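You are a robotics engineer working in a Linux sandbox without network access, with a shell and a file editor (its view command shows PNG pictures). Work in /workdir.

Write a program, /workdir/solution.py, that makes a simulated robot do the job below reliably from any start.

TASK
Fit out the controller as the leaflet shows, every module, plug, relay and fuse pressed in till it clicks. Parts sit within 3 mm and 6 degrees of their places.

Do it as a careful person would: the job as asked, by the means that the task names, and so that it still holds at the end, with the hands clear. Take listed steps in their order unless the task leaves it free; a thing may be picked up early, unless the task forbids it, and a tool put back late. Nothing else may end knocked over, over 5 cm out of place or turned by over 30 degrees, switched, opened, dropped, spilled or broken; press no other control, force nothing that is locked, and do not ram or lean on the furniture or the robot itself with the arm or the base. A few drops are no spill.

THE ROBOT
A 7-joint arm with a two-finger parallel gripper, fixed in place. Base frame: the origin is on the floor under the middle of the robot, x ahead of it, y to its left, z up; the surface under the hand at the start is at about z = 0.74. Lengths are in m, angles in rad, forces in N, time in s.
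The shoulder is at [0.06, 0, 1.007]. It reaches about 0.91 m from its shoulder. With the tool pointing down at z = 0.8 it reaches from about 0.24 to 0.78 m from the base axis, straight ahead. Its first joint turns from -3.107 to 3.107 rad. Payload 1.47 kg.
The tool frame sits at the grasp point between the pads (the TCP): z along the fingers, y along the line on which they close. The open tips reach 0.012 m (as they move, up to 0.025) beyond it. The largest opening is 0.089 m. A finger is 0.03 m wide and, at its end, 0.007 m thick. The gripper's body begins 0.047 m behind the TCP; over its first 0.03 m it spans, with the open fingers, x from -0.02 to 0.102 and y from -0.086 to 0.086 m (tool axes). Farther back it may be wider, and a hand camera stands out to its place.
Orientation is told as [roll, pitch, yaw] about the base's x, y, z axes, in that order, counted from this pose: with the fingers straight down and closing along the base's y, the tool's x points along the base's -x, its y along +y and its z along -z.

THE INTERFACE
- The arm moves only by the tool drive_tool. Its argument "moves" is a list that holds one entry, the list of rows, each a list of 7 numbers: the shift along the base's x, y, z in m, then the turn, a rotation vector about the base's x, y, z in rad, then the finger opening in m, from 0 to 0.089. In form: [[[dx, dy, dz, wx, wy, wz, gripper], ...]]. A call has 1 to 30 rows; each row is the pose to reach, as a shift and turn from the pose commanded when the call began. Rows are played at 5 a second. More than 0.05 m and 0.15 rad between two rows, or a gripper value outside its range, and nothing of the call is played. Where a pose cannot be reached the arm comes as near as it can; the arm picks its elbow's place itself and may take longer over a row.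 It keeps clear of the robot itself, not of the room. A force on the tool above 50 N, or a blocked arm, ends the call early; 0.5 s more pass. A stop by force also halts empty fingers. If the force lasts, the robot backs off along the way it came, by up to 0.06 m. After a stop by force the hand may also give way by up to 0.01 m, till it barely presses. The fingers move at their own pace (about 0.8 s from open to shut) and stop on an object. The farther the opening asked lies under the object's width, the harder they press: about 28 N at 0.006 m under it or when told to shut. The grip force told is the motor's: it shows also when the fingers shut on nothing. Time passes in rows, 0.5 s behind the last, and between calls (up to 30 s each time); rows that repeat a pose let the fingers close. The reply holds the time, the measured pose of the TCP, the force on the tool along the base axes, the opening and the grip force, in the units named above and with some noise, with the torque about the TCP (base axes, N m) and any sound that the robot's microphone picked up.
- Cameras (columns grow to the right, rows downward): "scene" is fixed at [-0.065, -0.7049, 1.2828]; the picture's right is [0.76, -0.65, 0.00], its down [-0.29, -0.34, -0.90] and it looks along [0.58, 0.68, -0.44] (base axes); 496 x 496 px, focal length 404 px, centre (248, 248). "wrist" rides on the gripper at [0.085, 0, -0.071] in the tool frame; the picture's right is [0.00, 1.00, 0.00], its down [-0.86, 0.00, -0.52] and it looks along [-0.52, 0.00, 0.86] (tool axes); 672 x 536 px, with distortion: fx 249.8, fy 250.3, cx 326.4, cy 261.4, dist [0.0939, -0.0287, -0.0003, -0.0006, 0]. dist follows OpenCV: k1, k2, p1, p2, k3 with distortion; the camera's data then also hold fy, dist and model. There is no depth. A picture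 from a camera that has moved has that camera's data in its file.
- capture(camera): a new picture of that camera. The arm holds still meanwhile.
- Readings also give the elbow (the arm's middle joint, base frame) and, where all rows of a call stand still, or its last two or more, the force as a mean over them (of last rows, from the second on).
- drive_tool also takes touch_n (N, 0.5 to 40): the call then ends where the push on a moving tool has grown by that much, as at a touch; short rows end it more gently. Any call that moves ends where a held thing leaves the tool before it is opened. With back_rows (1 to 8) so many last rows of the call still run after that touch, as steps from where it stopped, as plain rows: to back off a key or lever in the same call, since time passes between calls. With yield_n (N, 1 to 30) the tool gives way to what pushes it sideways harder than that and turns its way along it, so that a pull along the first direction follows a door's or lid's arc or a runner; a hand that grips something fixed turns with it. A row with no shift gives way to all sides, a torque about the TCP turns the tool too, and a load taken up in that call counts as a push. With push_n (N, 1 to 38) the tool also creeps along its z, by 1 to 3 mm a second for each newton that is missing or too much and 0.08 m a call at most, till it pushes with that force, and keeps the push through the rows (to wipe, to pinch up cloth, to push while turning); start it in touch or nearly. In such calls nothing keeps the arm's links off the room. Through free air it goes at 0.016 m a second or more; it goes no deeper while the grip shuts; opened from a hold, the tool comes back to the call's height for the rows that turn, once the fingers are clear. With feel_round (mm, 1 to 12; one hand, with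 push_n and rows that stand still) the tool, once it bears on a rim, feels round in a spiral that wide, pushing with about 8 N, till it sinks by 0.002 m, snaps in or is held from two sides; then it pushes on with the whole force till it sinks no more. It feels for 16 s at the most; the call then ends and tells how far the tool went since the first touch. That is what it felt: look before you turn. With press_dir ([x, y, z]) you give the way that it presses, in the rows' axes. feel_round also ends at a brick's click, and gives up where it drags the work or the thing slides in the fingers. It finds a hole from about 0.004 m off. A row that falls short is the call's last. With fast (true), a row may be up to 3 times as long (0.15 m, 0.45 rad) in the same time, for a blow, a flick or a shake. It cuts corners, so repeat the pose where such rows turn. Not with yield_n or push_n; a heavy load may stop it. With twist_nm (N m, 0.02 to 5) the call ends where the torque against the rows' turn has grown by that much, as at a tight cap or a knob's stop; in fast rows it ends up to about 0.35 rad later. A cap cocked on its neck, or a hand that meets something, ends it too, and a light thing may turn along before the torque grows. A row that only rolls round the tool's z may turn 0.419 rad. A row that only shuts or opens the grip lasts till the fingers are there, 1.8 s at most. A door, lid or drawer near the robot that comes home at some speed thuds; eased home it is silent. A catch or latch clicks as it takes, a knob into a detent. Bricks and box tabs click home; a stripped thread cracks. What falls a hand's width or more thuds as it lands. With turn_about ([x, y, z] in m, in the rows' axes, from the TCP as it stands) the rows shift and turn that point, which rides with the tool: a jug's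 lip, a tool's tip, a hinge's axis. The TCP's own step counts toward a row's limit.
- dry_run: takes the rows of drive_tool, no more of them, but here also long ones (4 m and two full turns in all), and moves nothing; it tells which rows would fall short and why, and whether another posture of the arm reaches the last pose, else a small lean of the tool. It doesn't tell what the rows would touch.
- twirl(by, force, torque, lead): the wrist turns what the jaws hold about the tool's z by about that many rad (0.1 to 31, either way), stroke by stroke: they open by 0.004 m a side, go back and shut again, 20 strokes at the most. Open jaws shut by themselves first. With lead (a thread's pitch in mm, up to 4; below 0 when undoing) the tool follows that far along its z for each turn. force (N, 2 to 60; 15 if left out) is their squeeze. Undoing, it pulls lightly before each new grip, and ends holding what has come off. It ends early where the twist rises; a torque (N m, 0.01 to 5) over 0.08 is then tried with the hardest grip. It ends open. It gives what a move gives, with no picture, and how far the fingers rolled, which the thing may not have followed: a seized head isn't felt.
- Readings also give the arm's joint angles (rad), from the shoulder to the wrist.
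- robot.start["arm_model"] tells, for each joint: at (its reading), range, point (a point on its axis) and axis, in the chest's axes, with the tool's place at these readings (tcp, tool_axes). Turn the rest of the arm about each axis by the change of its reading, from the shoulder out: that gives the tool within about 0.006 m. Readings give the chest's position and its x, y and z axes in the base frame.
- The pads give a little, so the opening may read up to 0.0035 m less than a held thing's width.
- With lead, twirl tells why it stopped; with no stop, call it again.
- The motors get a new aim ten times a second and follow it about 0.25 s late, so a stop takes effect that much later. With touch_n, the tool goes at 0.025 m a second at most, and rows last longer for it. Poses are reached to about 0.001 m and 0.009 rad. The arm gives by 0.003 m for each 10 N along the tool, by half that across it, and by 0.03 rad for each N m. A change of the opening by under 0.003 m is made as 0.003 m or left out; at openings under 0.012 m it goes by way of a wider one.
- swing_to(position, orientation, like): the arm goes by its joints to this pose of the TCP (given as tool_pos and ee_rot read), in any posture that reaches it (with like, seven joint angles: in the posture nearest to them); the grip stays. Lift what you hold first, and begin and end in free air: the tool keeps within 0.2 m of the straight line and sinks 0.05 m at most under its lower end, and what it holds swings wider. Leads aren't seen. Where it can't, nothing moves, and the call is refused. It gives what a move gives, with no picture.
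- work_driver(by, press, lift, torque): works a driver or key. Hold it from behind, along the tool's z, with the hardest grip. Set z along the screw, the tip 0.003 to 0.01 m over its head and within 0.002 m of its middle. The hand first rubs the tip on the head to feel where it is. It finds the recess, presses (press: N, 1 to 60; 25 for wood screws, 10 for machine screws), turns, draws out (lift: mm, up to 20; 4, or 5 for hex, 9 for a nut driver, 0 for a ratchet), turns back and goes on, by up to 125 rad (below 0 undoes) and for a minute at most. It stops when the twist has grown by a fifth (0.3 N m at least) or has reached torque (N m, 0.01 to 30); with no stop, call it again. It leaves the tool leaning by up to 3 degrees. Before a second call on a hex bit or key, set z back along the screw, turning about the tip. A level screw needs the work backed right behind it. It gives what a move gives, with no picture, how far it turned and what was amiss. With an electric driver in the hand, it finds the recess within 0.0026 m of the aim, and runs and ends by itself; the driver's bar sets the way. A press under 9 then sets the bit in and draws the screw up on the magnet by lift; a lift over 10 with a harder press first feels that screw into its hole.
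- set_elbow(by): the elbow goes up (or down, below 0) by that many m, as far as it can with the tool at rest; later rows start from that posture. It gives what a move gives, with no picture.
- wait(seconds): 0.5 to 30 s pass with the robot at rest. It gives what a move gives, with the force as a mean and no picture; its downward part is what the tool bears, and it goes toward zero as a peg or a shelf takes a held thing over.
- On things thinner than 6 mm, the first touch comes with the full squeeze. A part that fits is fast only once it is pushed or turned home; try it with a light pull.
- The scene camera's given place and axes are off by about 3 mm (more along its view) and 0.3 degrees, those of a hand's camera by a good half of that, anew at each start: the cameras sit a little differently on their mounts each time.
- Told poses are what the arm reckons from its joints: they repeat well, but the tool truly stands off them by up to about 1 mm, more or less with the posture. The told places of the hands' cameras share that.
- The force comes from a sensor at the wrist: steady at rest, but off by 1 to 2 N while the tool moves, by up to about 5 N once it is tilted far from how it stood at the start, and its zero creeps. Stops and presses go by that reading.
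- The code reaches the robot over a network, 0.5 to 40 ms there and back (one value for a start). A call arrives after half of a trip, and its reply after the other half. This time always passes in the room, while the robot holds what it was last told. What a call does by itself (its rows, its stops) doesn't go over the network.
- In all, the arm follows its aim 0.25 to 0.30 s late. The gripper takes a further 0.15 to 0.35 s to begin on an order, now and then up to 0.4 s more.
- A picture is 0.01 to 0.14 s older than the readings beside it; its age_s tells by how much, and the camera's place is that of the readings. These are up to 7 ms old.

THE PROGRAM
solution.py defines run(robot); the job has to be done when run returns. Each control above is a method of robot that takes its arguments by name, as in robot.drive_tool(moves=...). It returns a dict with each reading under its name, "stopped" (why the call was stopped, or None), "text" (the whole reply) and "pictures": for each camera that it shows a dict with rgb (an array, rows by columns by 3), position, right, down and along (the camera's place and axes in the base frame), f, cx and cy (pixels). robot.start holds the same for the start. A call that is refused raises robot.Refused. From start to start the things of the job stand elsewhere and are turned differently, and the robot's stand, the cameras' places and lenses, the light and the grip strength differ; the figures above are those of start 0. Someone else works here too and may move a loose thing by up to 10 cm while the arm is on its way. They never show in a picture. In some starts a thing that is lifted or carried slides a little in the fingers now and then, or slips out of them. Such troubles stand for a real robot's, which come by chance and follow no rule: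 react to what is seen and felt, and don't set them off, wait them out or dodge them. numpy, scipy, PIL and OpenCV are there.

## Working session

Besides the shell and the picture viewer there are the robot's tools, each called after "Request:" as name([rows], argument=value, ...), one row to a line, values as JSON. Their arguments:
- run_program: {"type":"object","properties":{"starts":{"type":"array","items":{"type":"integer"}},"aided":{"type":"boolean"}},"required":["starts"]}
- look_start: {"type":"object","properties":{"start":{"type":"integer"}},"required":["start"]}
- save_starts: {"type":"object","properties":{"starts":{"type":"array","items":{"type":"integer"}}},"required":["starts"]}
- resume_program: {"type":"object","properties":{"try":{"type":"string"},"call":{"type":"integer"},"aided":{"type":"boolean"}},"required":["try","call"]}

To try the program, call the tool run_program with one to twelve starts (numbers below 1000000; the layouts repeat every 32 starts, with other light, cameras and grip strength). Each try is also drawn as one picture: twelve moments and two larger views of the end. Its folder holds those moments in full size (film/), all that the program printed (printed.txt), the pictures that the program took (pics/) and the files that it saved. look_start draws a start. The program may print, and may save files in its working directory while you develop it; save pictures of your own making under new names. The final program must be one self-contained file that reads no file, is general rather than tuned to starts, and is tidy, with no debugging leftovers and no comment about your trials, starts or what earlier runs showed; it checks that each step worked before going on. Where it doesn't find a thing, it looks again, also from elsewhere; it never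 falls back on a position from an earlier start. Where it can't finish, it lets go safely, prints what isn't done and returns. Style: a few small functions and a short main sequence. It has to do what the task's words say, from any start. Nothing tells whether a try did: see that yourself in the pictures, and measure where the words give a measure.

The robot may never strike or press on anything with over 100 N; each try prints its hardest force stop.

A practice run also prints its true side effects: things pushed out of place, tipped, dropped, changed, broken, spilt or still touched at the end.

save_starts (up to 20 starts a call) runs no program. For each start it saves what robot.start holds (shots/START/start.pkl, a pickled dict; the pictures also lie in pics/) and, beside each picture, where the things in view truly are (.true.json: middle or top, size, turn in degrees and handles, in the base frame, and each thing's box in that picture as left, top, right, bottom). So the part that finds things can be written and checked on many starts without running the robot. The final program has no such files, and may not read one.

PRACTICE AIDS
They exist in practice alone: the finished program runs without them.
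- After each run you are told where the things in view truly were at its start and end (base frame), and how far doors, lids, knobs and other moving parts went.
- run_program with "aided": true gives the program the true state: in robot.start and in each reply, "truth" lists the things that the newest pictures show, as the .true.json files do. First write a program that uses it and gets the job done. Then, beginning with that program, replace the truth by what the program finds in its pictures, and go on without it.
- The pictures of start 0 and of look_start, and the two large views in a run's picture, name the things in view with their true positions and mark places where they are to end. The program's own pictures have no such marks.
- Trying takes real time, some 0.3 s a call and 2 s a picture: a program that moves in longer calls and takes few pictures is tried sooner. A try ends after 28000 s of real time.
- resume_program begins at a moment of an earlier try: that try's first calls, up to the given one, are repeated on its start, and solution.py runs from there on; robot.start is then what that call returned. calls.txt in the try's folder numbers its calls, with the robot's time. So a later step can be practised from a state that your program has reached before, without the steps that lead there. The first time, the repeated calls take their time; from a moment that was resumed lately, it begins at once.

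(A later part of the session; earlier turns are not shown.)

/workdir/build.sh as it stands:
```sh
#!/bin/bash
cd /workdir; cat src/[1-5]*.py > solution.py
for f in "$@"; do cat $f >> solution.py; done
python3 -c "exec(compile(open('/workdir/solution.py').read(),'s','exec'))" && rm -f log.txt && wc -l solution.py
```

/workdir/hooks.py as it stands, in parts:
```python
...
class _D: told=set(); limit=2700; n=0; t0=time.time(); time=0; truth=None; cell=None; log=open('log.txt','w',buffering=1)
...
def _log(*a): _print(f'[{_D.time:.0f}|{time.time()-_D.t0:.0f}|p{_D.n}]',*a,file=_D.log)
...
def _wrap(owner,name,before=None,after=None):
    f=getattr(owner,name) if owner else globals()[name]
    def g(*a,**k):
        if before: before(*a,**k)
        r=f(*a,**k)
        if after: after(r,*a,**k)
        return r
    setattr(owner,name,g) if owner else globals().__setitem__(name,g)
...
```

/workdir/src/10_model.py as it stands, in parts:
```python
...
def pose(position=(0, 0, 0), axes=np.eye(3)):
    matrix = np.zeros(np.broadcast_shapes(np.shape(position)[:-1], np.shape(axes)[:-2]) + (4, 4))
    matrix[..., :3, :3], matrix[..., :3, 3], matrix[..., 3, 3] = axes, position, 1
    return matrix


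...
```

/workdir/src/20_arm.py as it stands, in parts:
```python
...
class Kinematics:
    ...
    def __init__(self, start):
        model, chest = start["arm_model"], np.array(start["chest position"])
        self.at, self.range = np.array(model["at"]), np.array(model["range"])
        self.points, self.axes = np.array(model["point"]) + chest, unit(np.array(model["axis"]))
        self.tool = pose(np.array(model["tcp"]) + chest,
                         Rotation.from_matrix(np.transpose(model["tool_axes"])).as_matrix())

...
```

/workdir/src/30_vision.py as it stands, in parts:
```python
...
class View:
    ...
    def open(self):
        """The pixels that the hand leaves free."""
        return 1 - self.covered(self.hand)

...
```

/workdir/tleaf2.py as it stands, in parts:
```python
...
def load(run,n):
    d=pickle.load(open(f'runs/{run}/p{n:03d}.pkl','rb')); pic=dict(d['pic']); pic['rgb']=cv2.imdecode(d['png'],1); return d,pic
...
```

Request:
run_program(starts=[16,17,18,19,20,21,22,23], aided=false)

```text
start 16: the program ran to its end; ended at 1454 s after 865 calls; force stops 0; side effects: none; picture: runs/036_start16/film.png
truly, at the start (base frame, m): grey power module middle [0.655, 0.419, 0.771], turned -89.0 degrees; orange supply plug middle [0.48, -0.139, 0.753], turned -84.0 degrees; black processor module middle [0.652, -0.237, 0.771], turned -101.0 degrees; purple memory key middle [0.462, 0.295, 0.753], turned -65.0 degrees; blue input module middle [0.7, 0.317, 0.771], turned -103.0 degrees; blue terminal plug middle [0.484, 0.198, 0.753], turned -121.0 degrees; red output module middle [0.726, -0.46, 0.771], turned -117.0 degrees; red terminal plug middle [0.471, -0.335, 0.753], turned -72.0 degrees; yellow analogue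 module middle [0.693, -0.331, 0.771], turned -82.0 degrees; yellow terminal plug middle [0.459, -0.206, 0.753], turned -113.0 degrees; green bus module middle [0.675, 0.216, 0.771], turned -93.0 degrees; green terminal plug middle [0.574, 0.238, 0.753], turned -108.0 degrees; plug-in relay middle [0.47, 0.357, 0.758], turned -85.0 degrees; plug-in relay middle [0.429, -0.274, 0.758], turned -72.0 degrees; plug-in relay middle [0.522, 0.315, 0.758], turned -107.0 degrees; plug-in relay middle [0.523, -0.323, 0.758], turned -75.0 degrees
truly, at the end (base frame, m): grey power module middle [0.646, 0.116, 0.787], turned -90.0 degrees; orange supply plug middle [0.628, 0.116, 0.825], turned -90.0 degrees; black processor module middle [0.646, 0.048, 0.787], turned -90.0 degrees; purple memory key middle [0.628, 0.048, 0.825], turned -90.0 degrees; blue input module middle [0.646, -0.01, 0.787], turned -90.0 degrees; blue terminal plug middle [0.628, -0.01, 0.825], turned -90.0 degrees; red output module middle [0.646, -0.062, 0.787], turned -90.0 degrees; red terminal plug middle [0.628, -0.062, 0.825], turned -90.0 degrees; yellow analogue module middle [0.646, -0.114, 0.787], turned -90.0 degrees; yellow terminal plug middle [0.628, -0.114, 0.825], turned -90.0 degrees; green bus module middle [0.646, -0.166, 0.787], turned -90.0 degrees; green terminal plug middle [0.628, -0.166, 0.825], turned -90.0 degrees; plug-in relay middle [0.539, 0.04, 0.776], turned -90.0 degrees; plug-in relay middle [0.539, -0.006, 0.776], turned -90.0 degrees; plug-in relay middle [0.539, 0.086, 0.776], turned -90.0 degrees; plug-in relay middle [0.539, -0.052, 0.776], turned -89.0 degrees
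output module: it slipped out of the fingers
bus module: it slipped out of the fingers
memory key: it slipped out of the fingers
memory key: there is no clear way
memory key: there is no clear way
memory key: there is no clear way
All parts are fitted.

start 17: the program ran to its end; ended at 1113 s after 668 calls; force stops 0; side effects: none; picture: runs/036_start17/film.png
truly, at the start (base frame, m): grey power module middle [0.798, 0.398, 0.771], turned -118.0 degrees; orange supply plug middle [0.582, -0.272, 0.753], turned -106.0 degrees; black processor module middle [0.68, -0.282, 0.771], turned -75.0 degrees; purple memory key middle [0.68, 0.415, 0.753], turned -102.0 degrees; blue input module middle [0.654, 0.32, 0.771], turned -108.0 degrees; blue terminal plug middle [0.505, 0.235, 0.753], turned -79.0 degrees; red output module middle [0.66, -0.473, 0.771], turned -95.0 degrees; red terminal plug middle [0.591, -0.369, 0.753], turned -72.0 degrees; yellow analogue module middle [0.681, -0.385, 0.771], turned -71.0 degrees; yellow terminal plug middle [0.478, -0.217, 0.753], turned -61.0 degrees; green bus module middle [0.721, 0.232, 0.771], turned -66.0 degrees; green terminal plug middle [0.629, 0.217, 0.753], turned -92.0 degrees; plug-in relay middle [0.43, 0.361, 0.758], turned -100.0 degrees; plug-in relay middle [0.415, -0.264, 0.758], turned -52.0 degrees; plug-in relay middle [0.521, 0.304, 0.758], turned -115.0 degrees; plug-in relay middle [0.466, -0.344, 0.758], turned -56.0 degrees
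truly, at the end (base frame, m): grey power module middle [0.646, 0.116, 0.787], turned -90.0 degrees; orange supply plug middle [0.628, 0.116, 0.825], turned -90.0 degrees; black processor module middle [0.646, 0.048, 0.787], turned -90.0 degrees; purple memory key middle [0.628, 0.048, 0.825], turned -90.0 degrees; blue input module middle [0.646, -0.01, 0.787], turned -90.0 degrees; blue terminal plug middle [0.628, -0.01, 0.825], turned -90.0 degrees; red output module middle [0.646, -0.062, 0.787], turned -90.0 degrees; red terminal plug middle [0.628, -0.062, 0.825], turned -90.0 degrees; yellow analogue module middle [0.646, -0.114, 0.787], turned -90.0 degrees; yellow terminal plug middle [0.628, -0.114, 0.825], turned -90.0 degrees; green bus module middle [0.646, -0.166, 0.787], turned -90.0 degrees; green terminal plug middle [0.628, -0.166, 0.825], turned -90.0 degrees; plug-in relay middle [0.539, -0.052, 0.776], turned -90.0 degrees; plug-in relay middle [0.539, 0.04, 0.776], turned -90.0 degrees; plug-in relay middle [0.539, 0.086, 0.776], turned -90.0 degrees; plug-in relay middle [0.539, -0.006, 0.776], turned -90.0 degrees
power module: it slipped out of the fingers
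All parts are fitted.

start 18: the program ran to its end; ended at 1320 s after 742 calls; force stops 0; side effects: none; picture: runs/036_start18/film.png
truly, at the start (base frame, m): grey power module middle [0.8, 0.371, 0.771], turned -54.0 degrees; orange supply plug middle [0.481, -0.191, 0.753], turned -61.0 degrees; black processor module middle [0.656, -0.285, 0.771], turned -102.0 degrees; purple memory key middle [0.694, 0.384, 0.753], turned -60.0 degrees; blue input module middle [0.803, 0.198, 0.771], turned -115.0 degrees; blue terminal plug middle [0.638, 0.29, 0.753], turned -91.0 degrees; red output module middle [0.709, -0.425, 0.771], turned -88.0 degrees; red terminal plug middle [0.545, -0.381, 0.753], turned -120.0 degrees; yellow analogue module middle [0.664, -0.369, 0.771], turned -89.0 degrees; yellow terminal plug middle [0.493, -0.327, 0.753], turned -108.0 degrees; green bus module middle [0.665, 0.23, 0.771], turned -67.0 degrees; green terminal plug middle [0.449, 0.187, 0.753], turned -111.0 degrees; plug-in relay middle [0.376, 0.257, 0.758], turned -110.0 degrees; plug-in relay middle [0.511, -0.28, 0.758], turned -85.0 degrees; plug-in relay middle [0.453, 0.307, 0.758], turned -91.0 degrees; plug-in relay middle [0.369, -0.335, 0.758], turned -102.0 degrees
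truly, at the end (base frame, m): grey power module middle [0.646, 0.116, 0.787], turned -90.0 degrees; orange supply plug middle [0.628, 0.116, 0.825], turned -90.0 degrees; black processor module middle [0.646, 0.048, 0.787], turned -90.0 degrees; purple memory key middle [0.628, 0.048, 0.825], turned -90.0 degrees; blue input module middle [0.646, -0.01, 0.787], turned -90.0 degrees; blue terminal plug middle [0.628, -0.01, 0.825], turned -90.0 degrees; red output module middle [0.646, -0.062, 0.787], turned -90.0 degrees; red terminal plug middle [0.628, -0.062, 0.825], turned -90.0 degrees; yellow analogue module middle [0.646, -0.114, 0.787], turned -90.0 degrees; yellow terminal plug middle [0.628, -0.114, 0.825], turned -90.0 degrees; green bus module middle [0.646, -0.166, 0.787], turned -90.0 degrees; green terminal plug middle [0.628, -0.166, 0.825], turned -90.0 degrees; plug-in relay middle [0.539, 0.086, 0.776], turned -90.0 degrees; plug-in relay middle [0.539, -0.006, 0.776], turned -90.0 degrees; plug-in relay middle [0.539, 0.04, 0.776], turned -90.0 degrees; plug-in relay middle [0.539, -0.052, 0.776], turned -89.0 degrees
power module: the fingers did not shut on it squarely
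input module: it does not snap home
All parts are fitted.

start 19: the program ran to its end; ended at 1367 s after 860 calls; force stops 0; side effects: none; picture: runs/036_start19/film.png
truly, at the start (base frame, m): grey power module middle [0.766, 0.43, 0.771], turned -88.0 degrees; orange supply plug middle [0.655, -0.235, 0.753], turned -106.0 degrees; black processor module middle [0.761, -0.233, 0.771], turned -60.0 degrees; purple memory key middle [0.514, 0.359, 0.753], turned -132.0 degrees; blue input module middle [0.666, 0.357, 0.771], turned -108.0 degrees; blue terminal plug middle [0.568, 0.186, 0.753], turned -81.0 degrees; red output module middle [0.778, -0.424, 0.771], turned -104.0 degrees; red terminal plug middle [0.634, -0.285, 0.753], turned -131.0 degrees; yellow analogue module middle [0.736, -0.352, 0.771], turned -107.0 degrees; yellow terminal plug middle [0.458, -0.309, 0.753], turned -111.0 degrees; green bus module middle [0.654, 0.263, 0.771], turned -95.0 degrees; green terminal plug middle [0.668, 0.205, 0.753], turned -85.0 degrees; plug-in relay middle [0.474, 0.4, 0.758], turned -91.0 degrees; plug-in relay middle [0.544, -0.227, 0.758], turned -99.0 degrees; plug-in relay middle [0.379, 0.221, 0.758], turned -118.0 degrees; plug-in relay middle [0.436, -0.223, 0.758], turned -70.0 degrees
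truly, at the end (base frame, m): grey power module middle [0.646, 0.116, 0.787], turned -90.0 degrees; orange supply plug middle [0.628, 0.116, 0.825], turned -90.0 degrees; black processor module middle [0.646, 0.048, 0.787], turned -90.0 degrees; purple memory key middle [0.628, 0.048, 0.825], turned -90.0 degrees; blue input module middle [0.646, -0.01, 0.787], turned -90.0 degrees; blue terminal plug middle [0.628, -0.01, 0.825], turned -90.0 degrees; red output module middle [0.646, -0.062, 0.787], turned -90.0 degrees; red terminal plug middle [0.628, -0.062, 0.825], turned -90.0 degrees; yellow analogue module middle [0.646, -0.114, 0.787], turned -90.0 degrees; yellow terminal plug middle [0.628, -0.114, 0.825], turned -90.0 degrees; green bus module middle [0.646, -0.166, 0.787], turned -90.0 degrees; green terminal plug middle [0.628, -0.166, 0.825], turned -90.0 degrees; plug-in relay middle [0.539, -0.052, 0.776], turned -90.0 degrees; plug-in relay middle [0.539, 0.04, 0.776], turned -89.0 degrees; plug-in relay middle [0.539, 0.086, 0.776], turned -90.0 degrees; plug-in relay middle [0.539, -0.006, 0.776], turned -90.0 degrees
power module: there is no clear way
power module: there is no clear way
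power module: there is no clear way
power module: there is no clear way
power module: there is no clear way
power module: there is no clear way
All parts are fitted.

start 20: the program ran to its end; ended at 1223 s after 737 calls; force stops 0; side effects: none; picture: runs/036_start20/film.png
truly, at the start (base frame, m): grey power module middle [0.781, 0.361, 0.771], turned -118.0 degrees; orange supply plug middle [0.546, -0.314, 0.753], turned -98.0 degrees; black processor module middle [0.708, -0.277, 0.771], turned -70.0 degrees; purple memory key middle [0.521, 0.316, 0.753], turned -122.0 degrees; blue input module middle [0.655, 0.303, 0.771], turned -92.0 degrees; blue terminal plug middle [0.45, 0.196, 0.753], turned -84.0 degrees; red output module middle [0.788, -0.358, 0.771], turned -72.0 degrees; red terminal plug middle [0.559, -0.368, 0.753], turned -102.0 degrees; yellow analogue module middle [0.666, -0.374, 0.771], turned -82.0 degrees; yellow terminal plug middle [0.627, -0.28, 0.753], turned -114.0 degrees; green bus module middle [0.667, 0.218, 0.771], turned -93.0 degrees; green terminal plug middle [0.588, 0.221, 0.753], turned -66.0 degrees; plug-in relay middle [0.622, 0.374, 0.758], turned -65.0 degrees; plug-in relay middle [0.385, -0.252, 0.758], turned -106.0 degrees; plug-in relay middle [0.447, 0.261, 0.758], turned -80.0 degrees; plug-in relay middle [0.434, -0.287, 0.758], turned -71.0 degrees
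truly, at the end (base frame, m): grey power module middle [0.646, 0.116, 0.787], turned -90.0 degrees; orange supply plug middle [0.628, 0.116, 0.825], turned -90.0 degrees; black processor module middle [0.646, 0.048, 0.787], turned -90.0 degrees; purple memory key middle [0.628, 0.048, 0.825], turned -90.0 degrees; blue input module middle [0.646, -0.01, 0.787], turned -90.0 degrees; blue terminal plug middle [0.628, -0.01, 0.825], turned -90.0 degrees; red output module middle [0.646, -0.062, 0.787], turned -90.0 degrees; red terminal plug middle [0.628, -0.062, 0.825], turned -90.0 degrees; yellow analogue module middle [0.646, -0.114, 0.787], turned -90.0 degrees; yellow terminal plug middle [0.628, -0.114, 0.825], turned -90.0 degrees; green bus module middle [0.646, -0.166, 0.787], turned -90.0 degrees; green terminal plug middle [0.628, -0.166, 0.825], turned -90.0 degrees; plug-in relay middle [0.539, -0.052, 0.776], turned -90.0 degrees; plug-in relay middle [0.539, 0.04, 0.776], turned -90.0 degrees; plug-in relay middle [0.539, 0.086, 0.776], turned -90.0 degrees; plug-in relay middle [0.539, -0.006, 0.776], turned -90.0 degrees
power module: it slipped out of the fingers
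4 A fuse: it slipped out of the fingers
All parts are fitted.

start 21: the program ran to its end; ended at 1183 s after 683 calls; force stops 0; side effects: none; picture: runs/036_start21/film.png
truly, at the start (base frame, m): grey power module middle [0.657, 0.451, 0.771], turned -115.0 degrees; orange supply plug middle [0.474, -0.242, 0.753], turned -52.0 degrees; black processor module middle [0.65, -0.254, 0.771], turned -90.0 degrees; purple memory key middle [0.479, 0.417, 0.753], turned -128.0 degrees; blue input module middle [0.741, 0.334, 0.771], turned -72.0 degrees; blue terminal plug middle [0.485, 0.255, 0.753], turned -98.0 degrees; red output module middle [0.675, -0.414, 0.771], turned -85.0 degrees; red terminal plug middle [0.595, -0.407, 0.753], turned -98.0 degrees; yellow analogue module middle [0.701, -0.34, 0.771], turned -69.0 degrees; yellow terminal plug middle [0.436, -0.329, 0.753], turned -97.0 degrees; green bus module middle [0.667, 0.198, 0.771], turned -104.0 degrees; green terminal plug middle [0.633, 0.272, 0.753], turned -73.0 degrees; plug-in relay middle [0.391, 0.378, 0.758], turned -129.0 degrees; plug-in relay middle [0.404, -0.174, 0.758], turned -124.0 degrees; plug-in relay middle [0.431, 0.287, 0.758], turned -111.0 degrees; plug-in relay middle [0.422, -0.27, 0.758], turned -127.0 degrees
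truly, at the end (base frame, m): grey power module middle [0.646, 0.116, 0.787], turned -90.0 degrees; orange supply plug middle [0.628, 0.116, 0.825], turned -91.0 degrees; black processor module middle [0.646, 0.048, 0.787], turned -89.0 degrees; purple memory key middle [0.628, 0.048, 0.825], turned -90.0 degrees; blue input module middle [0.646, -0.01, 0.787], turned -90.0 degrees; blue terminal plug middle [0.628, -0.01, 0.825], turned -90.0 degrees; red output module middle [0.646, -0.062, 0.787], turned -90.0 degrees; red terminal plug middle [0.628, -0.062, 0.825], turned -90.0 degrees; yellow analogue module middle [0.646, -0.114, 0.787], turned -90.0 degrees; yellow terminal plug middle [0.628, -0.114, 0.825], turned -90.0 degrees; green bus module middle [0.646, -0.166, 0.787], turned -90.0 degrees; green terminal plug middle [0.628, -0.166, 0.825], turned -90.0 degrees; plug-in relay middle [0.539, -0.052, 0.776], turned -90.0 degrees; plug-in relay middle [0.539, 0.04, 0.776], turned -90.0 degrees; plug-in relay middle [0.539, 0.086, 0.776], turned -90.0 degrees; plug-in relay middle [0.539, -0.006, 0.776], turned -90.0 degrees
bus module: it slipped out of the fingers
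green plug: the fingers did not shut on it squarely
All parts are fitted.

start 22: the program ran to its end; ended at 1103 s after 629 calls; force stops 0; side effects: none; picture: runs/036_start22/film.png
truly, at the start (base frame, m): grey power module middle [0.794, 0.357, 0.771], turned -94.0 degrees; orange supply plug middle [0.574, -0.284, 0.753], turned -106.0 degrees; black processor module middle [0.669, -0.276, 0.771], turned -109.0 degrees; purple memory key middle [0.538, 0.412, 0.753], turned -91.0 degrees; blue input module middle [0.781, 0.212, 0.771], turned -91.0 degrees; blue terminal plug middle [0.61, 0.289, 0.753], turned -112.0 degrees; red output module middle [0.684, -0.453, 0.771], turned -75.0 degrees; red terminal plug middle [0.514, -0.334, 0.753], turned -124.0 degrees; yellow analogue module middle [0.671, -0.378, 0.771], turned -56.0 degrees; yellow terminal plug middle [0.475, -0.27, 0.753], turned -68.0 degrees; green bus module middle [0.711, 0.27, 0.771], turned -72.0 degrees; green terminal plug middle [0.614, 0.229, 0.753], turned -78.0 degrees; plug-in relay middle [0.408, 0.294, 0.758], turned -104.0 degrees; plug-in relay middle [0.391, -0.261, 0.758], turned -86.0 degrees; plug-in relay middle [0.506, 0.286, 0.758], turned -122.0 degrees; plug-in relay middle [0.492, -0.225, 0.758], turned -117.0 degrees
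truly, at the end (base frame, m): grey power module middle [0.646, 0.116, 0.787], turned -90.0 degrees; orange supply plug middle [0.628, 0.116, 0.825], turned -90.0 degrees; black processor module middle [0.646, 0.048, 0.787], turned -90.0 degrees; purple memory key middle [0.628, 0.048, 0.825], turned -90.0 degrees; blue input module middle [0.646, -0.01, 0.787], turned -90.0 degrees; blue terminal plug middle [0.628, -0.01, 0.825], turned -90.0 degrees; red output module middle [0.646, -0.062, 0.787], turned -90.0 degrees; red terminal plug middle [0.628, -0.062, 0.825], turned -90.0 degrees; yellow analogue module middle [0.645, -0.114, 0.787], turned -90.0 degrees; yellow terminal plug middle [0.628, -0.114, 0.825], turned -90.0 degrees; green bus module middle [0.646, -0.166, 0.787], turned -90.0 degrees; green terminal plug middle [0.628, -0.166, 0.825], turned -89.0 degrees; plug-in relay middle [0.539, -0.052, 0.776], turned -90.0 degrees; plug-in relay middle [0.539, -0.006, 0.776], turned -90.0 degrees; plug-in relay middle [0.539, 0.086, 0.776], turned -89.0 degrees; plug-in relay middle [0.539, 0.04, 0.776], turned -89.0 degrees
All parts are fitted.

start 23: the program ran to its end; ended at 1094 s after 631 calls; force stops 0; side effects: none; picture: runs/036_start23/film.png
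truly, at the start (base frame, m): grey power module middle [0.67, 0.394, 0.771], turned -56.0 degrees; orange supply plug middle [0.501, -0.278, 0.753], turned -77.0 degrees; black processor module middle [0.69, -0.256, 0.771], turned -90.0 degrees; purple memory key middle [0.542, 0.387, 0.753], turned -74.0 degrees; blue input module middle [0.706, 0.295, 0.771], turned -81.0 degrees; blue terminal plug middle [0.584, 0.285, 0.753], turned -97.0 degrees; red output module middle [0.687, -0.426, 0.771], turned -72.0 degrees; red terminal plug middle [0.558, -0.366, 0.753], turned -122.0 degrees; yellow analogue module middle [0.67, -0.32, 0.771], turned -109.0 degrees; yellow terminal plug middle [0.492, -0.228, 0.753], turned -108.0 degrees; green bus module middle [0.66, 0.214, 0.771], turned -77.0 degrees; green terminal plug middle [0.518, 0.228, 0.753], turned -65.0 degrees; plug-in relay middle [0.417, 0.276, 0.758], turned -73.0 degrees; plug-in relay middle [0.448, -0.303, 0.758], turned -107.0 degrees; plug-in relay middle [0.5, 0.303, 0.758], turned -117.0 degrees; plug-in relay middle [0.446, -0.372, 0.758], turned -87.0 degrees
truly, at the end (base frame, m): grey power module middle [0.646, 0.116, 0.787], turned -90.0 degrees; orange supply plug middle [0.628, 0.116, 0.825], turned -90.0 degrees; black processor module middle [0.646, 0.048, 0.787], turned -90.0 degrees; purple memory key middle [0.628, 0.048, 0.825], turned -90.0 degrees; blue input module middle [0.646, -0.01, 0.787], turned -90.0 degrees; blue terminal plug middle [0.628, -0.01, 0.825], turned -89.0 degrees; red output module middle [0.646, -0.062, 0.787], turned -90.0 degrees; red terminal plug middle [0.628, -0.062, 0.825], turned -90.0 degrees; yellow analogue module middle [0.646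, -0.114, 0.787], turned -90.0 degrees; yellow terminal plug middle [0.628, -0.114, 0.825], turned -90.0 degrees; green bus module middle [0.646, -0.166, 0.787], turned -90.0 degrees; green terminal plug middle [0.628, -0.166, 0.825], turned -90.0 degrees; plug-in relay middle [0.539, 0.04, 0.776], turned -90.0 degrees; plug-in relay middle [0.539, -0.006, 0.776], turned -89.0 degrees; plug-in relay middle [0.539, 0.086, 0.776], turned -89.0 degrees; plug-in relay middle [0.539, -0.052, 0.776], turned -89.0 degrees
All parts are fitted.
```

```bash
cd /workdir && ls runs/036_start19 runs/036_start19/film && ls runs/036_start19/pics | tail -4 && cat runs/036_start19/printed.txt && cat > tend.py <<'E'
import sys,glob,json,cv2,numpy as np
from scipy.spatial.transform import Rotation
def rect(png,z,xs,ys):
    j=json.load(open(png[:-4]+'.json')); im=cv2.imread(png)
    R=np.array([j['right'],j['down'],j['along']]); X,Y=np.meshgrid(xs,ys,indexing='ij')
    P=(np.stack([X,Y,X*0+z],-1)-j['position'])@R.T
    uv=cv2.projectPoints(P.reshape(-1,1,3),np.zeros(3),np.zeros(3),np.array([[j['f'],0,j['cx']],[0,j['fy'],j['cy']],[0,0,1]]),np.array(j['dist'],float))[0].reshape(*X.shape,2).astype(np.float32)
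    return cv2.remap(im,uv,None,cv2.INTER_CUBIC)
tiles=[]
for r in sorted(glob.glob(f'runs/{sys.argv[1]}_*')):
    f=sorted(glob.glob(r+'/pics/*wrist.png'))[-1]
    t=rect(f,0.79,np.arange(0.72,0.49,-0.0006),np.arange(0.19,-0.23,-0.0006)); cv2.putText(t,r[9:],(5,375),0,0.6,(0,0,255),2); tiles.append(t)
if len(tiles)%2: tiles.append(tiles[0]*0)
cv2.imwrite(f'end_{sys.argv[1]}.png',np.vstack([np.hstack(tiles[i:i+2]) for i in range(0,len(tiles),2)]))
E
python3 tend.py 036; cat tleaf2.py
```

```text
runs/036_start19:
calls.txt
film
film.png
pics
printed.txt
solution.py

runs/036_start19/film:
00_0s.png
01_34s.png
02_109s.png
03_158s.png
04_220s.png
05_307s.png
06_481s.png
07_666s.png
08_822s.png
09_963s.png
10_1208s.png
11_1367s.png
916_wrist.json
916_wrist.png
919_wrist.json
919_wrist.png
power module: there is no clear way
power module: there is no clear way
power module: there is no clear way
power module: there is no clear way
power module: there is no clear way
power module: there is no clear way
All parts are fitted.
import sys,pickle,glob
src=''.join(open(f).read() for f in sorted(glob.glob('/workdir/src/[1-5]*.py')))
exec(src)
def load(run,n):
    d=pickle.load(open(f'runs/{run}/p{n:03d}.pkl','rb')); pic=dict(d['pic']); pic['rgb']=cv2.imdecode(d['png'],1); return d,pic
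run=sys.argv[1]
d9,_=load(run,25)
L=d9['leaflet'][0][0]
ims=[]
for n in (1,):
    d,pic=load(run,n); eye=Eye(pic,d['tool']); eye.mount=d9['mount']; v=View(eye,pic,d['gap'])
    pts=grid([-0.003],np.arange(0.21,-0.21,-0.00033),np.arange(0.15,-0.15,-0.00033))
    im=sample(v.rgb,v.project(apply(L,pts))).reshape(len(np.arange(0.21,-0.21,-0.00033)),-1,3).transpose(1,0,2)
    ims.append(im)
from PIL import Image
Image.fromarray(np.vstack(ims)).save('v/a.png')
```

View /workdir/end_036.png

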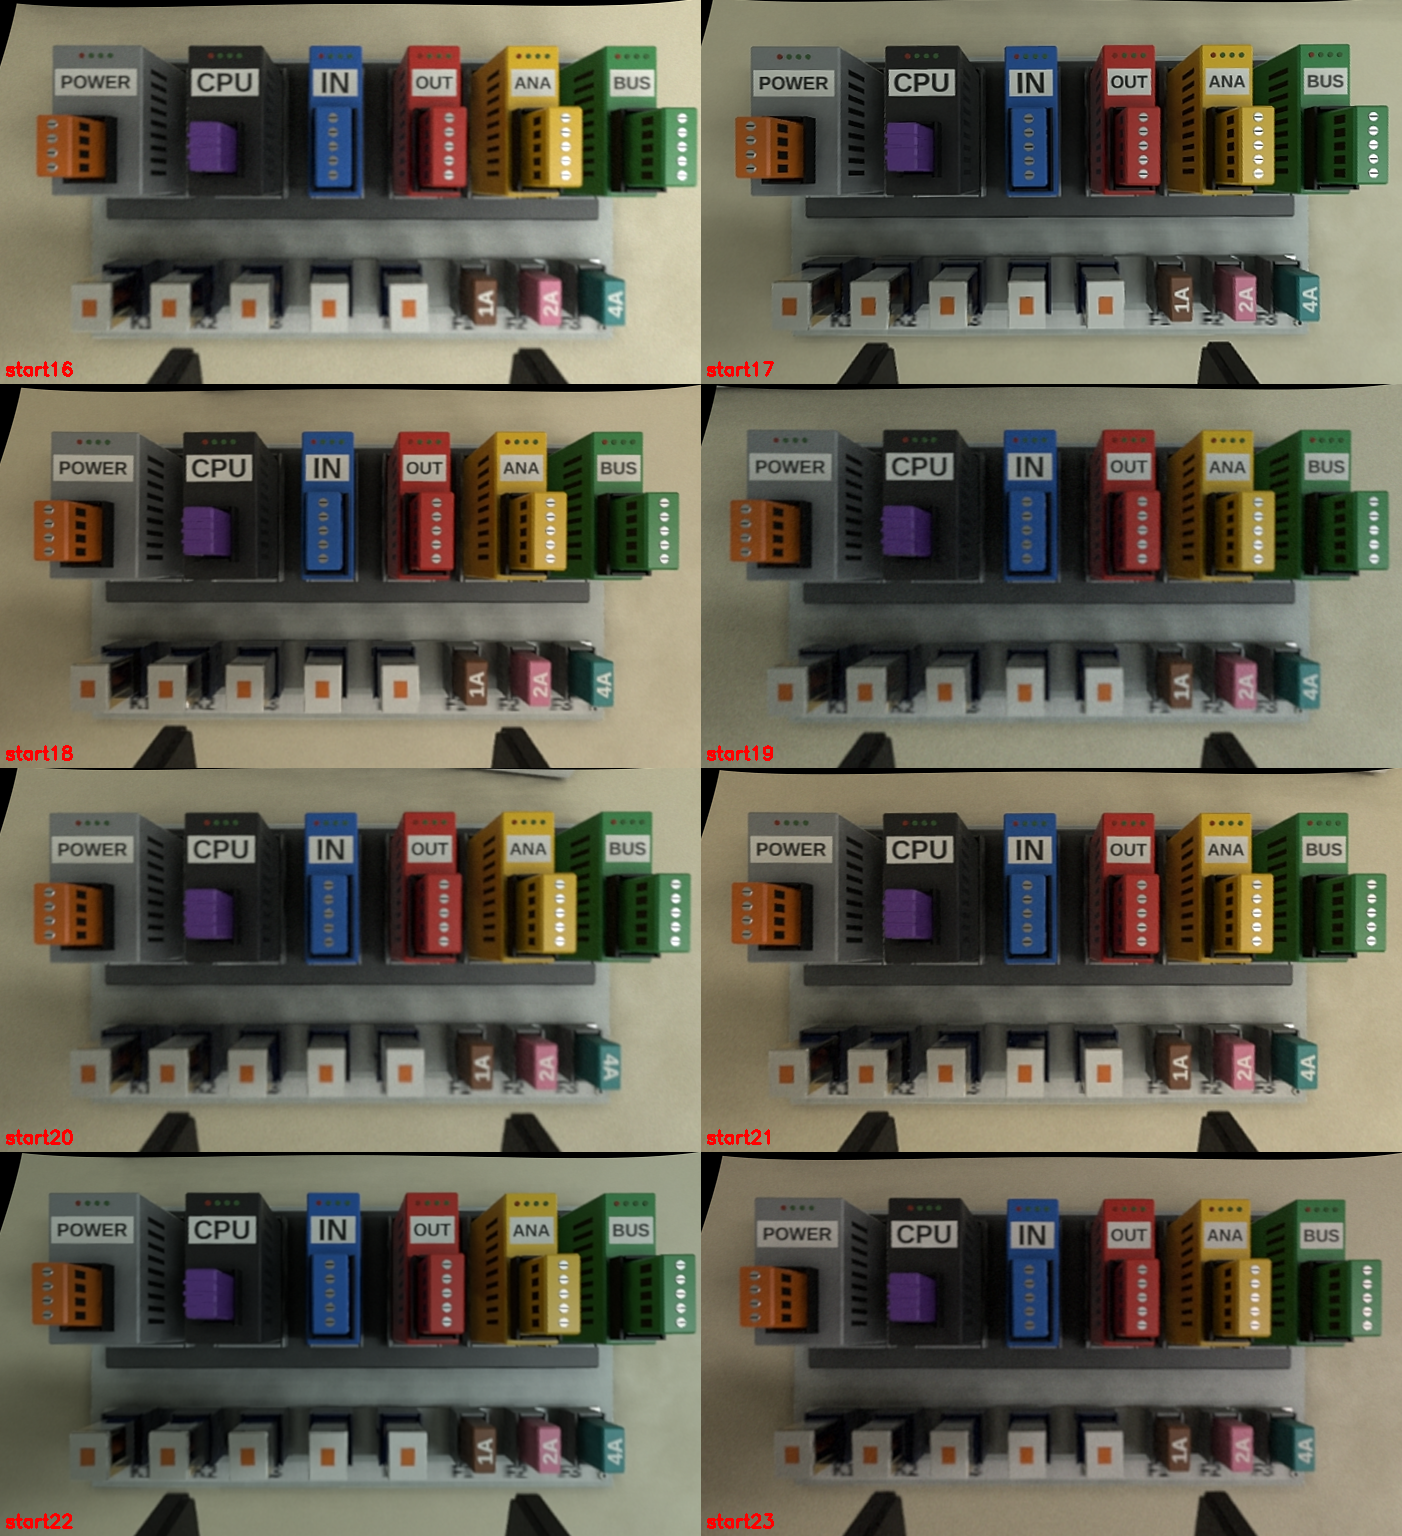

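```bash
cd /workdir && sed -n 50,175p runs/036_start19/calls.txt | awk '{printf "%s:%s:%s  ",$1,$2,substr($4,1,5)}'; echo; cat runs/036_start19/pics/919_wrist.json; ls runs/036_start19/pics | grep png | sed -n 18,50p | tr '\n' ' '
```

```text
50:51.7:swing  51:52.8:wait  52:52.8:captu  53:54.0:swing  54:55.1:wait  55:55.1:captu  56:84.7:drive  57:87.5:swing  58:88.5:wait  59:92.3:drive  60:92.3:captu  61:94.0:drive  62:96.8:drive  63:98.4:drive  64:98.5:captu  65:100.6:drive  66:102.7:swing  67:103.9:swing  68:105.3:swing  69:106.1:swing  70:108.3:swing  71:109.3:wait  72:109.4:captu  73:112.7:drive  74:115.1:drive  75:116.2:drive  76:117.3:drive  77:118.3:drive  78:119.7:drive  79:121.8:swing  80:122.8:wait  81:122.8:captu  82:127.9:swing  83:128.9:wait  84:131.9:drive  85:131.9:captu  86:133.1:drive  87:135.5:swing  88:136.6:wait  89:136.6:captu  90:139.4:drive  91:141.1:swing  92:142.1:wait  93:142.1:captu  94:143.8:drive  95:146.6:drive  96:148.2:drive  97:148.3:captu  98:150.3:drive  99:152.4:swing  100:153.6:swing  101:155.0:swing  102:155.8:swing  103:158.2:swing  104:159.2:wait  105:159.2:captu  106:162.6:drive  107:165.0:drive  108:166.1:drive  109:167.3:drive  110:168.4:drive  111:169.8:drive  112:171.8:swing  113:172.8:wait  114:172.9:captu  115:177.2:swing  116:178.2:wait  117:182.0:drive  118:182.0:captu  119:183.3:drive  120:185.7:swing  121:186.8:wait  122:186.8:captu  123:189.5:drive  124:191.4:swing  125:192.4:wait  126:192.4:captu  127:194.1:drive  128:196.8:drive  129:198.7:drive  130:198.7:captu  131:200.8:drive  132:202.9:swing  133:204.1:swing  134:205.5:swing  135:206.3:swing  136:208.5:swing  137:209.5:wait  138:209.6:captu  139:212.9:drive  140:215.2:drive  141:216.4:drive  142:217.5:drive  143:218.5:drive  144:219.8:drive  145:221.2:swing  146:222.2:wait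  147:222.2:captu  148:223.5:drive  149:227.5:swing  150:228.5:wait  151:228.5:captu  152:231.1:swing  153:232.2:wait  154:232.2:captu  155:234.7:drive  156:236.4:swing  157:237.5:wait  158:237.5:captu  159:239.2:drive  160:242.0:drive  161:243.8:drive  162:243.8:captu  163:246.0:drive  164:248.1:swing  165:249.2:swing  166:250.7:swing  167:251.5:swing  168:253.7:swing  169:254.7:wait  170:254.7:captu  171:258.0:drive  172:260.3:drive  173:261.5:drive  174:262.6:drive  175:263.7:drive  
{"position": [0.6124, -0.0194, 0.9905], "right": [0.0003, -1.0, -0.0012], "down": [-0.9582, -0.0006, 0.2859], "along": [-0.2859, 0.001, -0.9582], "f": 249.8, "cx": 326.4, "cy": 261.4, "fy": 250.3, "dist": [0.0939, -0.0287, -0.0003, -0.0006, 0], "model": "radial", "age_s": 0.025}057_wrist.png 061_wrist.png 064_wrist.png 071_wrist.png 076_wrist.png 089_wrist.png 101_wrist.png 106_wrist.png 110_wrist.png 115_wrist.png 120_wrist.png 133_wrist.png 143_wrist.png 148_wrist.png 153_wrist.png 157_wrist.png 162_wrist.png 175_wrist.png 185_wrist.png 189_wrist.png 193_wrist.png 197_wrist.png 201_wrist.png 214_wrist.png 224_wrist.png 228_wrist.png 233_wrist.png 237_wrist.png 242_wrist.png 254_wrist.png 264_wrist.png 268_wrist.png 272_wrist.png 
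```

View /workdir/runs/036_start19/film.png

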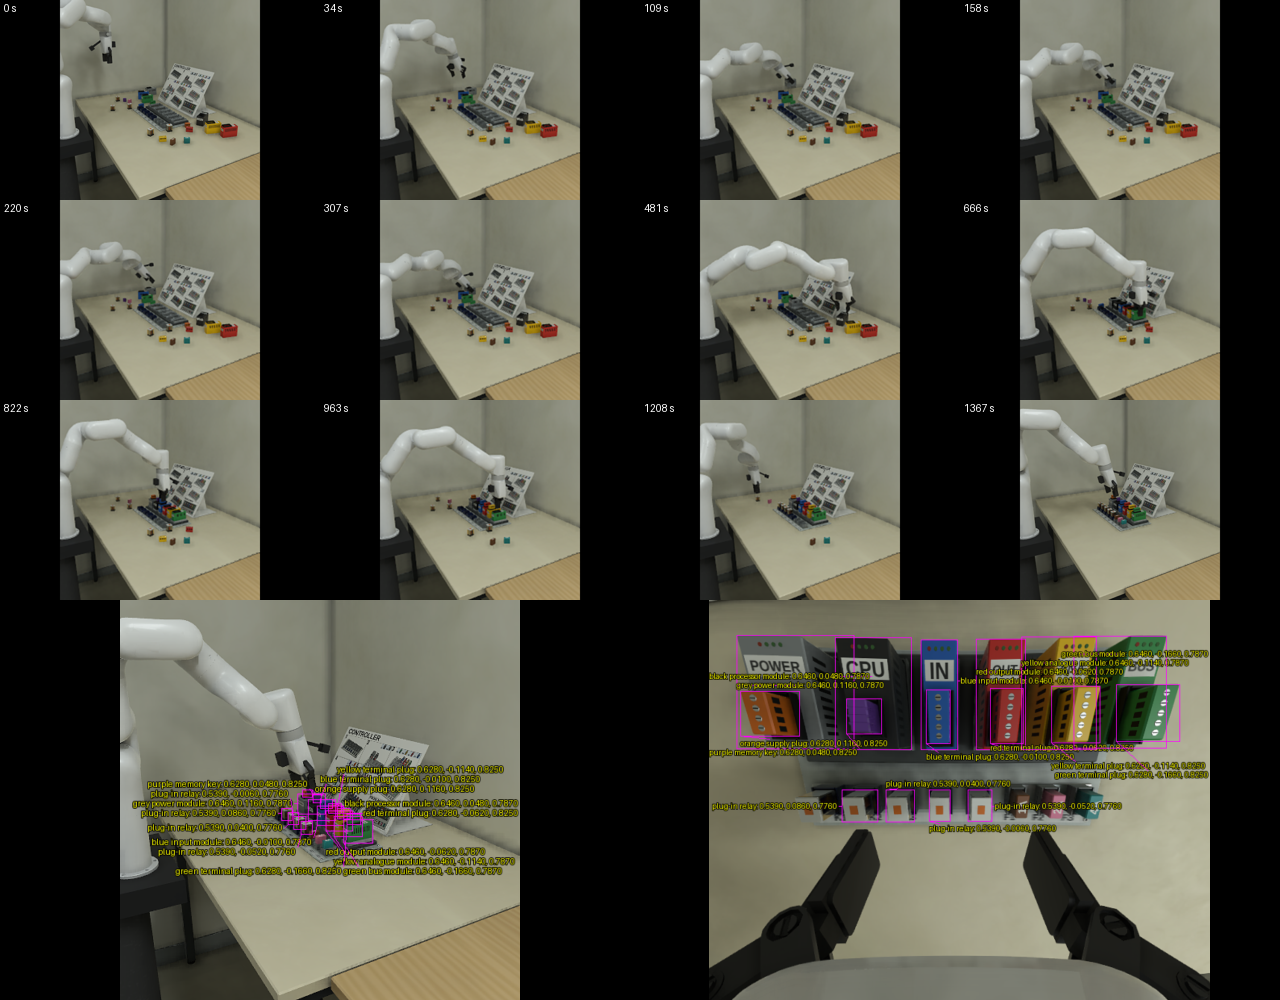

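```bash
cd /workdir && grep -c "no clear way" runs/0[23]*/log.txt | grep -v ":0"; grep -h REFUSED runs/0[23]*/log.txt | cut -c1-200 | tail -30; grep -h REFUSED runs/0[23]*/log.txt | wc -l; cat > exp15.py <<'E'
_D.limit=1100
_wrap(None,'plan_route',after=lambda r,arm,goal,riding,obst,floor,detour: detour and _log('   route',detour,len(r),[np.round(s.pose[:3,3]*1000).tolist() for s in r]))
E
./build.sh hooks.py exp15.py
```

```text
[179|199|p24]    REFUSED it found no way there; nothing moved [0.32, 0.33, -0.21, 2.04, -2.16, 0.03, 2.28] [0.2, 0.52, -0.0, 1.64, -0.0, 0.99, 0.19]
[671|686|p74]    REFUSED it found no way there; nothing moved [1.09, 0.37, -0.01, 2.05, -0.59, 0.99, -0.84] [0.02, 0.35, -0.03, 2.29, -0.92, 1.32, 2.67]
[97|194|p20]    REFUSED it found no way there; nothing moved [0.79, 1.17, -0.13, 0.85, -0.75, 0.89, 1.52] [0.41, 0.39, -0.31, 2.0, -2.21, 0.01, 2.38]
[327|427|p48]    REFUSED it found no way there; nothing moved [0.48, 0.64, 0.09, 1.82, 0.94, 1.23, -2.42] [0.63, 0.34, 0.04, 2.08, 0.73, 0.97, 0.91]
[907|368|p14]    REFUSED it found no way there; nothing moved [0.37, 0.02, 0.0, 2.46, -0.52, 1.02, -0.67] [0.91, 1.07, -0.09, 1.12, -0.86, 1.52, 2.27]
5
1478 solution.py
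```

Request:
run_program(starts=[16,19], aided=true)

```text
start 16: the program crashed; ended at 887 s after 544 calls; force stops 0; side effects: plc in plug on the floor; picture: runs/037_start16/film.png
truly, at the start (base frame, m): grey power module middle [0.655, 0.419, 0.771], turned -89.0 degrees; orange supply plug middle [0.48, -0.139, 0.753], turned -84.0 degrees; black processor module middle [0.652, -0.237, 0.771], turned -101.0 degrees; purple memory key middle [0.462, 0.295, 0.753], turned -65.0 degrees; blue input module middle [0.7, 0.317, 0.771], turned -103.0 degrees; blue terminal plug middle [0.484, 0.198, 0.753], turned -121.0 degrees; red output module middle [0.726, -0.46, 0.771], turned -117.0 degrees; red terminal plug middle [0.471, -0.335, 0.753], turned -72.0 degrees; yellow analogue module middle [0.693, -0.331, 0.771], turned -82.0 degrees; yellow terminal plug middle [0.459, -0.206, 0.753], turned -113.0 degrees; green bus module middle [0.675, 0.216, 0.771], turned -93.0 degrees; green terminal plug middle [0.574, 0.238, 0.753], turned -108.0 degrees; plug-in relay middle [0.47, 0.357, 0.758], turned -85.0 degrees; plug-in relay middle [0.429, -0.274, 0.758], turned -72.0 degrees; plug-in relay middle [0.522, 0.315, 0.758], turned -107.0 degrees; plug-in relay middle [0.523, -0.323, 0.758], turned -75.0 degrees
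truly, at the end (base frame, m): grey power module middle [0.646, 0.116, 0.787], turned -90.0 degrees; orange supply plug middle [0.628, 0.116, 0.825], turned -90.0 degrees; black processor module middle [0.646, 0.048, 0.787], turned -90.0 degrees; purple memory key middle [0.628, 0.048, 0.825], turned -90.0 degrees; blue input module middle [0.642, -0.01, 0.792], turned -90.0 degrees; red output module middle [0.646, -0.059, 0.789], turned -90.0 degrees; red terminal plug middle [0.471, -0.335, 0.753], turned -72.0 degrees; yellow analogue module middle [0.646, -0.114, 0.788], turned -90.0 degrees; yellow terminal plug middle [0.459, -0.206, 0.753], turned -113.0 degrees; green bus module middle [0.646, -0.166, 0.787], turned -90.0 degrees; green terminal plug middle [0.574, 0.238, 0.753], turned -108.0 degrees; plug-in relay middle [0.47, 0.357, 0.758], turned -85.0 degrees; plug-in relay middle [0.429, -0.274, 0.758], turned -72.0 degrees; plug-in relay middle [0.522, 0.315, 0.758], turned -107.0 degrees; plug-in relay middle [0.523, -0.323, 0.758], turned -75.0 degrees; plug-in relay middle [0.425, 0.164, 0.758], turned -89.0 degrees
blue plug: it does not snap home
blue plug: it slipped out of the fingers
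blue plug: it does not snap home
blue plug: it slipped out of the fingers
Traceback (most recent call last):
  File "solution.py", line 1399, in run
    while steps and fit(cell, steps[0][0], cell.board @ steps[0][1]):
                    ~~~^^^^^^^^^^^^^^^^^^^^^^^^^^^^^^^^^^^^^^^^^^^^^
  File "solution.py", line 1370, in fit
    part, move = choose(cell, kind, seat)
                 ~~~~~~^^^^^^^^^^^^^^^^^^
  File "solution.py", line 1462, in g
    r=f(*a,**k)
  File "solution.py", line 1248, in choose
    parts = sorted(cell.locate(kind), key=lambda part: length(part.pose[:3, 3] - seat[:3, 3]))
                   ~~~~~~~~~~~^^^^^^
  File "solution.py", line 1221, in locate
    self.examine(unclear[0])
    ~~~~~~~~~~~~^^^^^^^^^^^^
  File "solution.py", line 1462, in g
    r=f(*a,**k)
  File "solution.py", line 1207, in examine
    views, part.state = self.views_round(spot, distance), MISSING
                        ~~~~~~~~~~~~~~~~^^^^^^^^^^^^^^^^
  File "solution.py", line 1137, in views_round
    return list(itertools.islice(self.views_from(stands), 3))
  File "solution.py", line 1130, in views_from
    yield self.look()
          ~~~~~~~~~^^
  File "solution.py", line 1455, in _look
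    if time.time()-_D.t0>_D.limit: raise RuntimeError('dev time limit')
                                   ^^^^^^^^^^^^^^^^^^^^^^^^^^^^^^^^^^^^
RuntimeError: dev time limit

start 19: the program ran to its end; ended at 735 s after 567 calls; force stops 0; side effects: none; picture: runs/037_start19/film.png
truly, at the start (base frame, m): grey power module middle [0.766, 0.43, 0.771], turned -88.0 degrees; orange supply plug middle [0.655, -0.235, 0.753], turned -106.0 degrees; black processor module middle [0.761, -0.233, 0.771], turned -60.0 degrees; purple memory key middle [0.514, 0.359, 0.753], turned -132.0 degrees; blue input module middle [0.666, 0.357, 0.771], turned -108.0 degrees; blue terminal plug middle [0.568, 0.186, 0.753], turned -81.0 degrees; red output module middle [0.778, -0.424, 0.771], turned -104.0 degrees; red terminal plug middle [0.634, -0.285, 0.753], turned -131.0 degrees; yellow analogue module middle [0.736, -0.352, 0.771], turned -107.0 degrees; yellow terminal plug middle [0.458, -0.309, 0.753], turned -111.0 degrees; green bus module middle [0.654, 0.263, 0.771], turned -95.0 degrees; green terminal plug middle [0.668, 0.205, 0.753], turned -85.0 degrees; plug-in relay middle [0.474, 0.4, 0.758], turned -91.0 degrees; plug-in relay middle [0.544, -0.227, 0.758], turned -99.0 degrees; plug-in relay middle [0.379, 0.221, 0.758], turned -118.0 degrees; plug-in relay middle [0.436, -0.223, 0.758], turned -70.0 degrees
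truly, at the end (base frame, m): grey power module middle [0.756, 0.448, 0.771], turned -85.0 degrees; orange supply plug middle [0.655, -0.235, 0.753], turned -106.0 degrees; black processor module middle [0.761, -0.233, 0.771], turned -60.0 degrees; purple memory key middle [0.514, 0.359, 0.753], turned -132.0 degrees; blue input module middle [0.666, 0.357, 0.771], turned -108.0 degrees; blue terminal plug middle [0.568, 0.186, 0.753], turned -81.0 degrees; red output module middle [0.778, -0.424, 0.771], turned -104.0 degrees; red terminal plug middle [0.634, -0.285, 0.753], turned -131.0 degrees; yellow analogue module middle [0.736, -0.352, 0.771], turned -107.0 degrees; yellow terminal plug middle [0.458, -0.309, 0.753], turned -111.0 degrees; green bus module middle [0.654, 0.263, 0.771], turned -95.0 degrees; green terminal plug middle [0.668, 0.205, 0.753], turned -85.0 degrees; plug-in relay middle [0.474, 0.4, 0.758], turned -91.0 degrees; plug-in relay middle [0.544, -0.227, 0.758], turned -99.0 degrees; plug-in relay middle [0.379, 0.221, 0.758], turned -118.0 degrees; plug-in relay middle [0.436, -0.223, 0.758], turned -70.0 degrees
power module: there is no clear way
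power module: there is no clear way
power module: there is no clear way
power module: there is no clear way
power module: there is no clear way
power module: there is no clear way
power module: there is no clear way
power module: there is no clear way
power module: there is no clear way
power module: there is no clear way
power module: there is no clear way
power module: there is no clear way
power module: there is no clear way
power module: there is no clear way
Not fitted: power module, processor module, input module, output module, analogue module, bus module, supply plug, memory key, blue plug, red plug, yellow plug, green plug, relay, relay, relay, relay, relay, 1 A fuse, 2 A fuse, 4 A fuse
```

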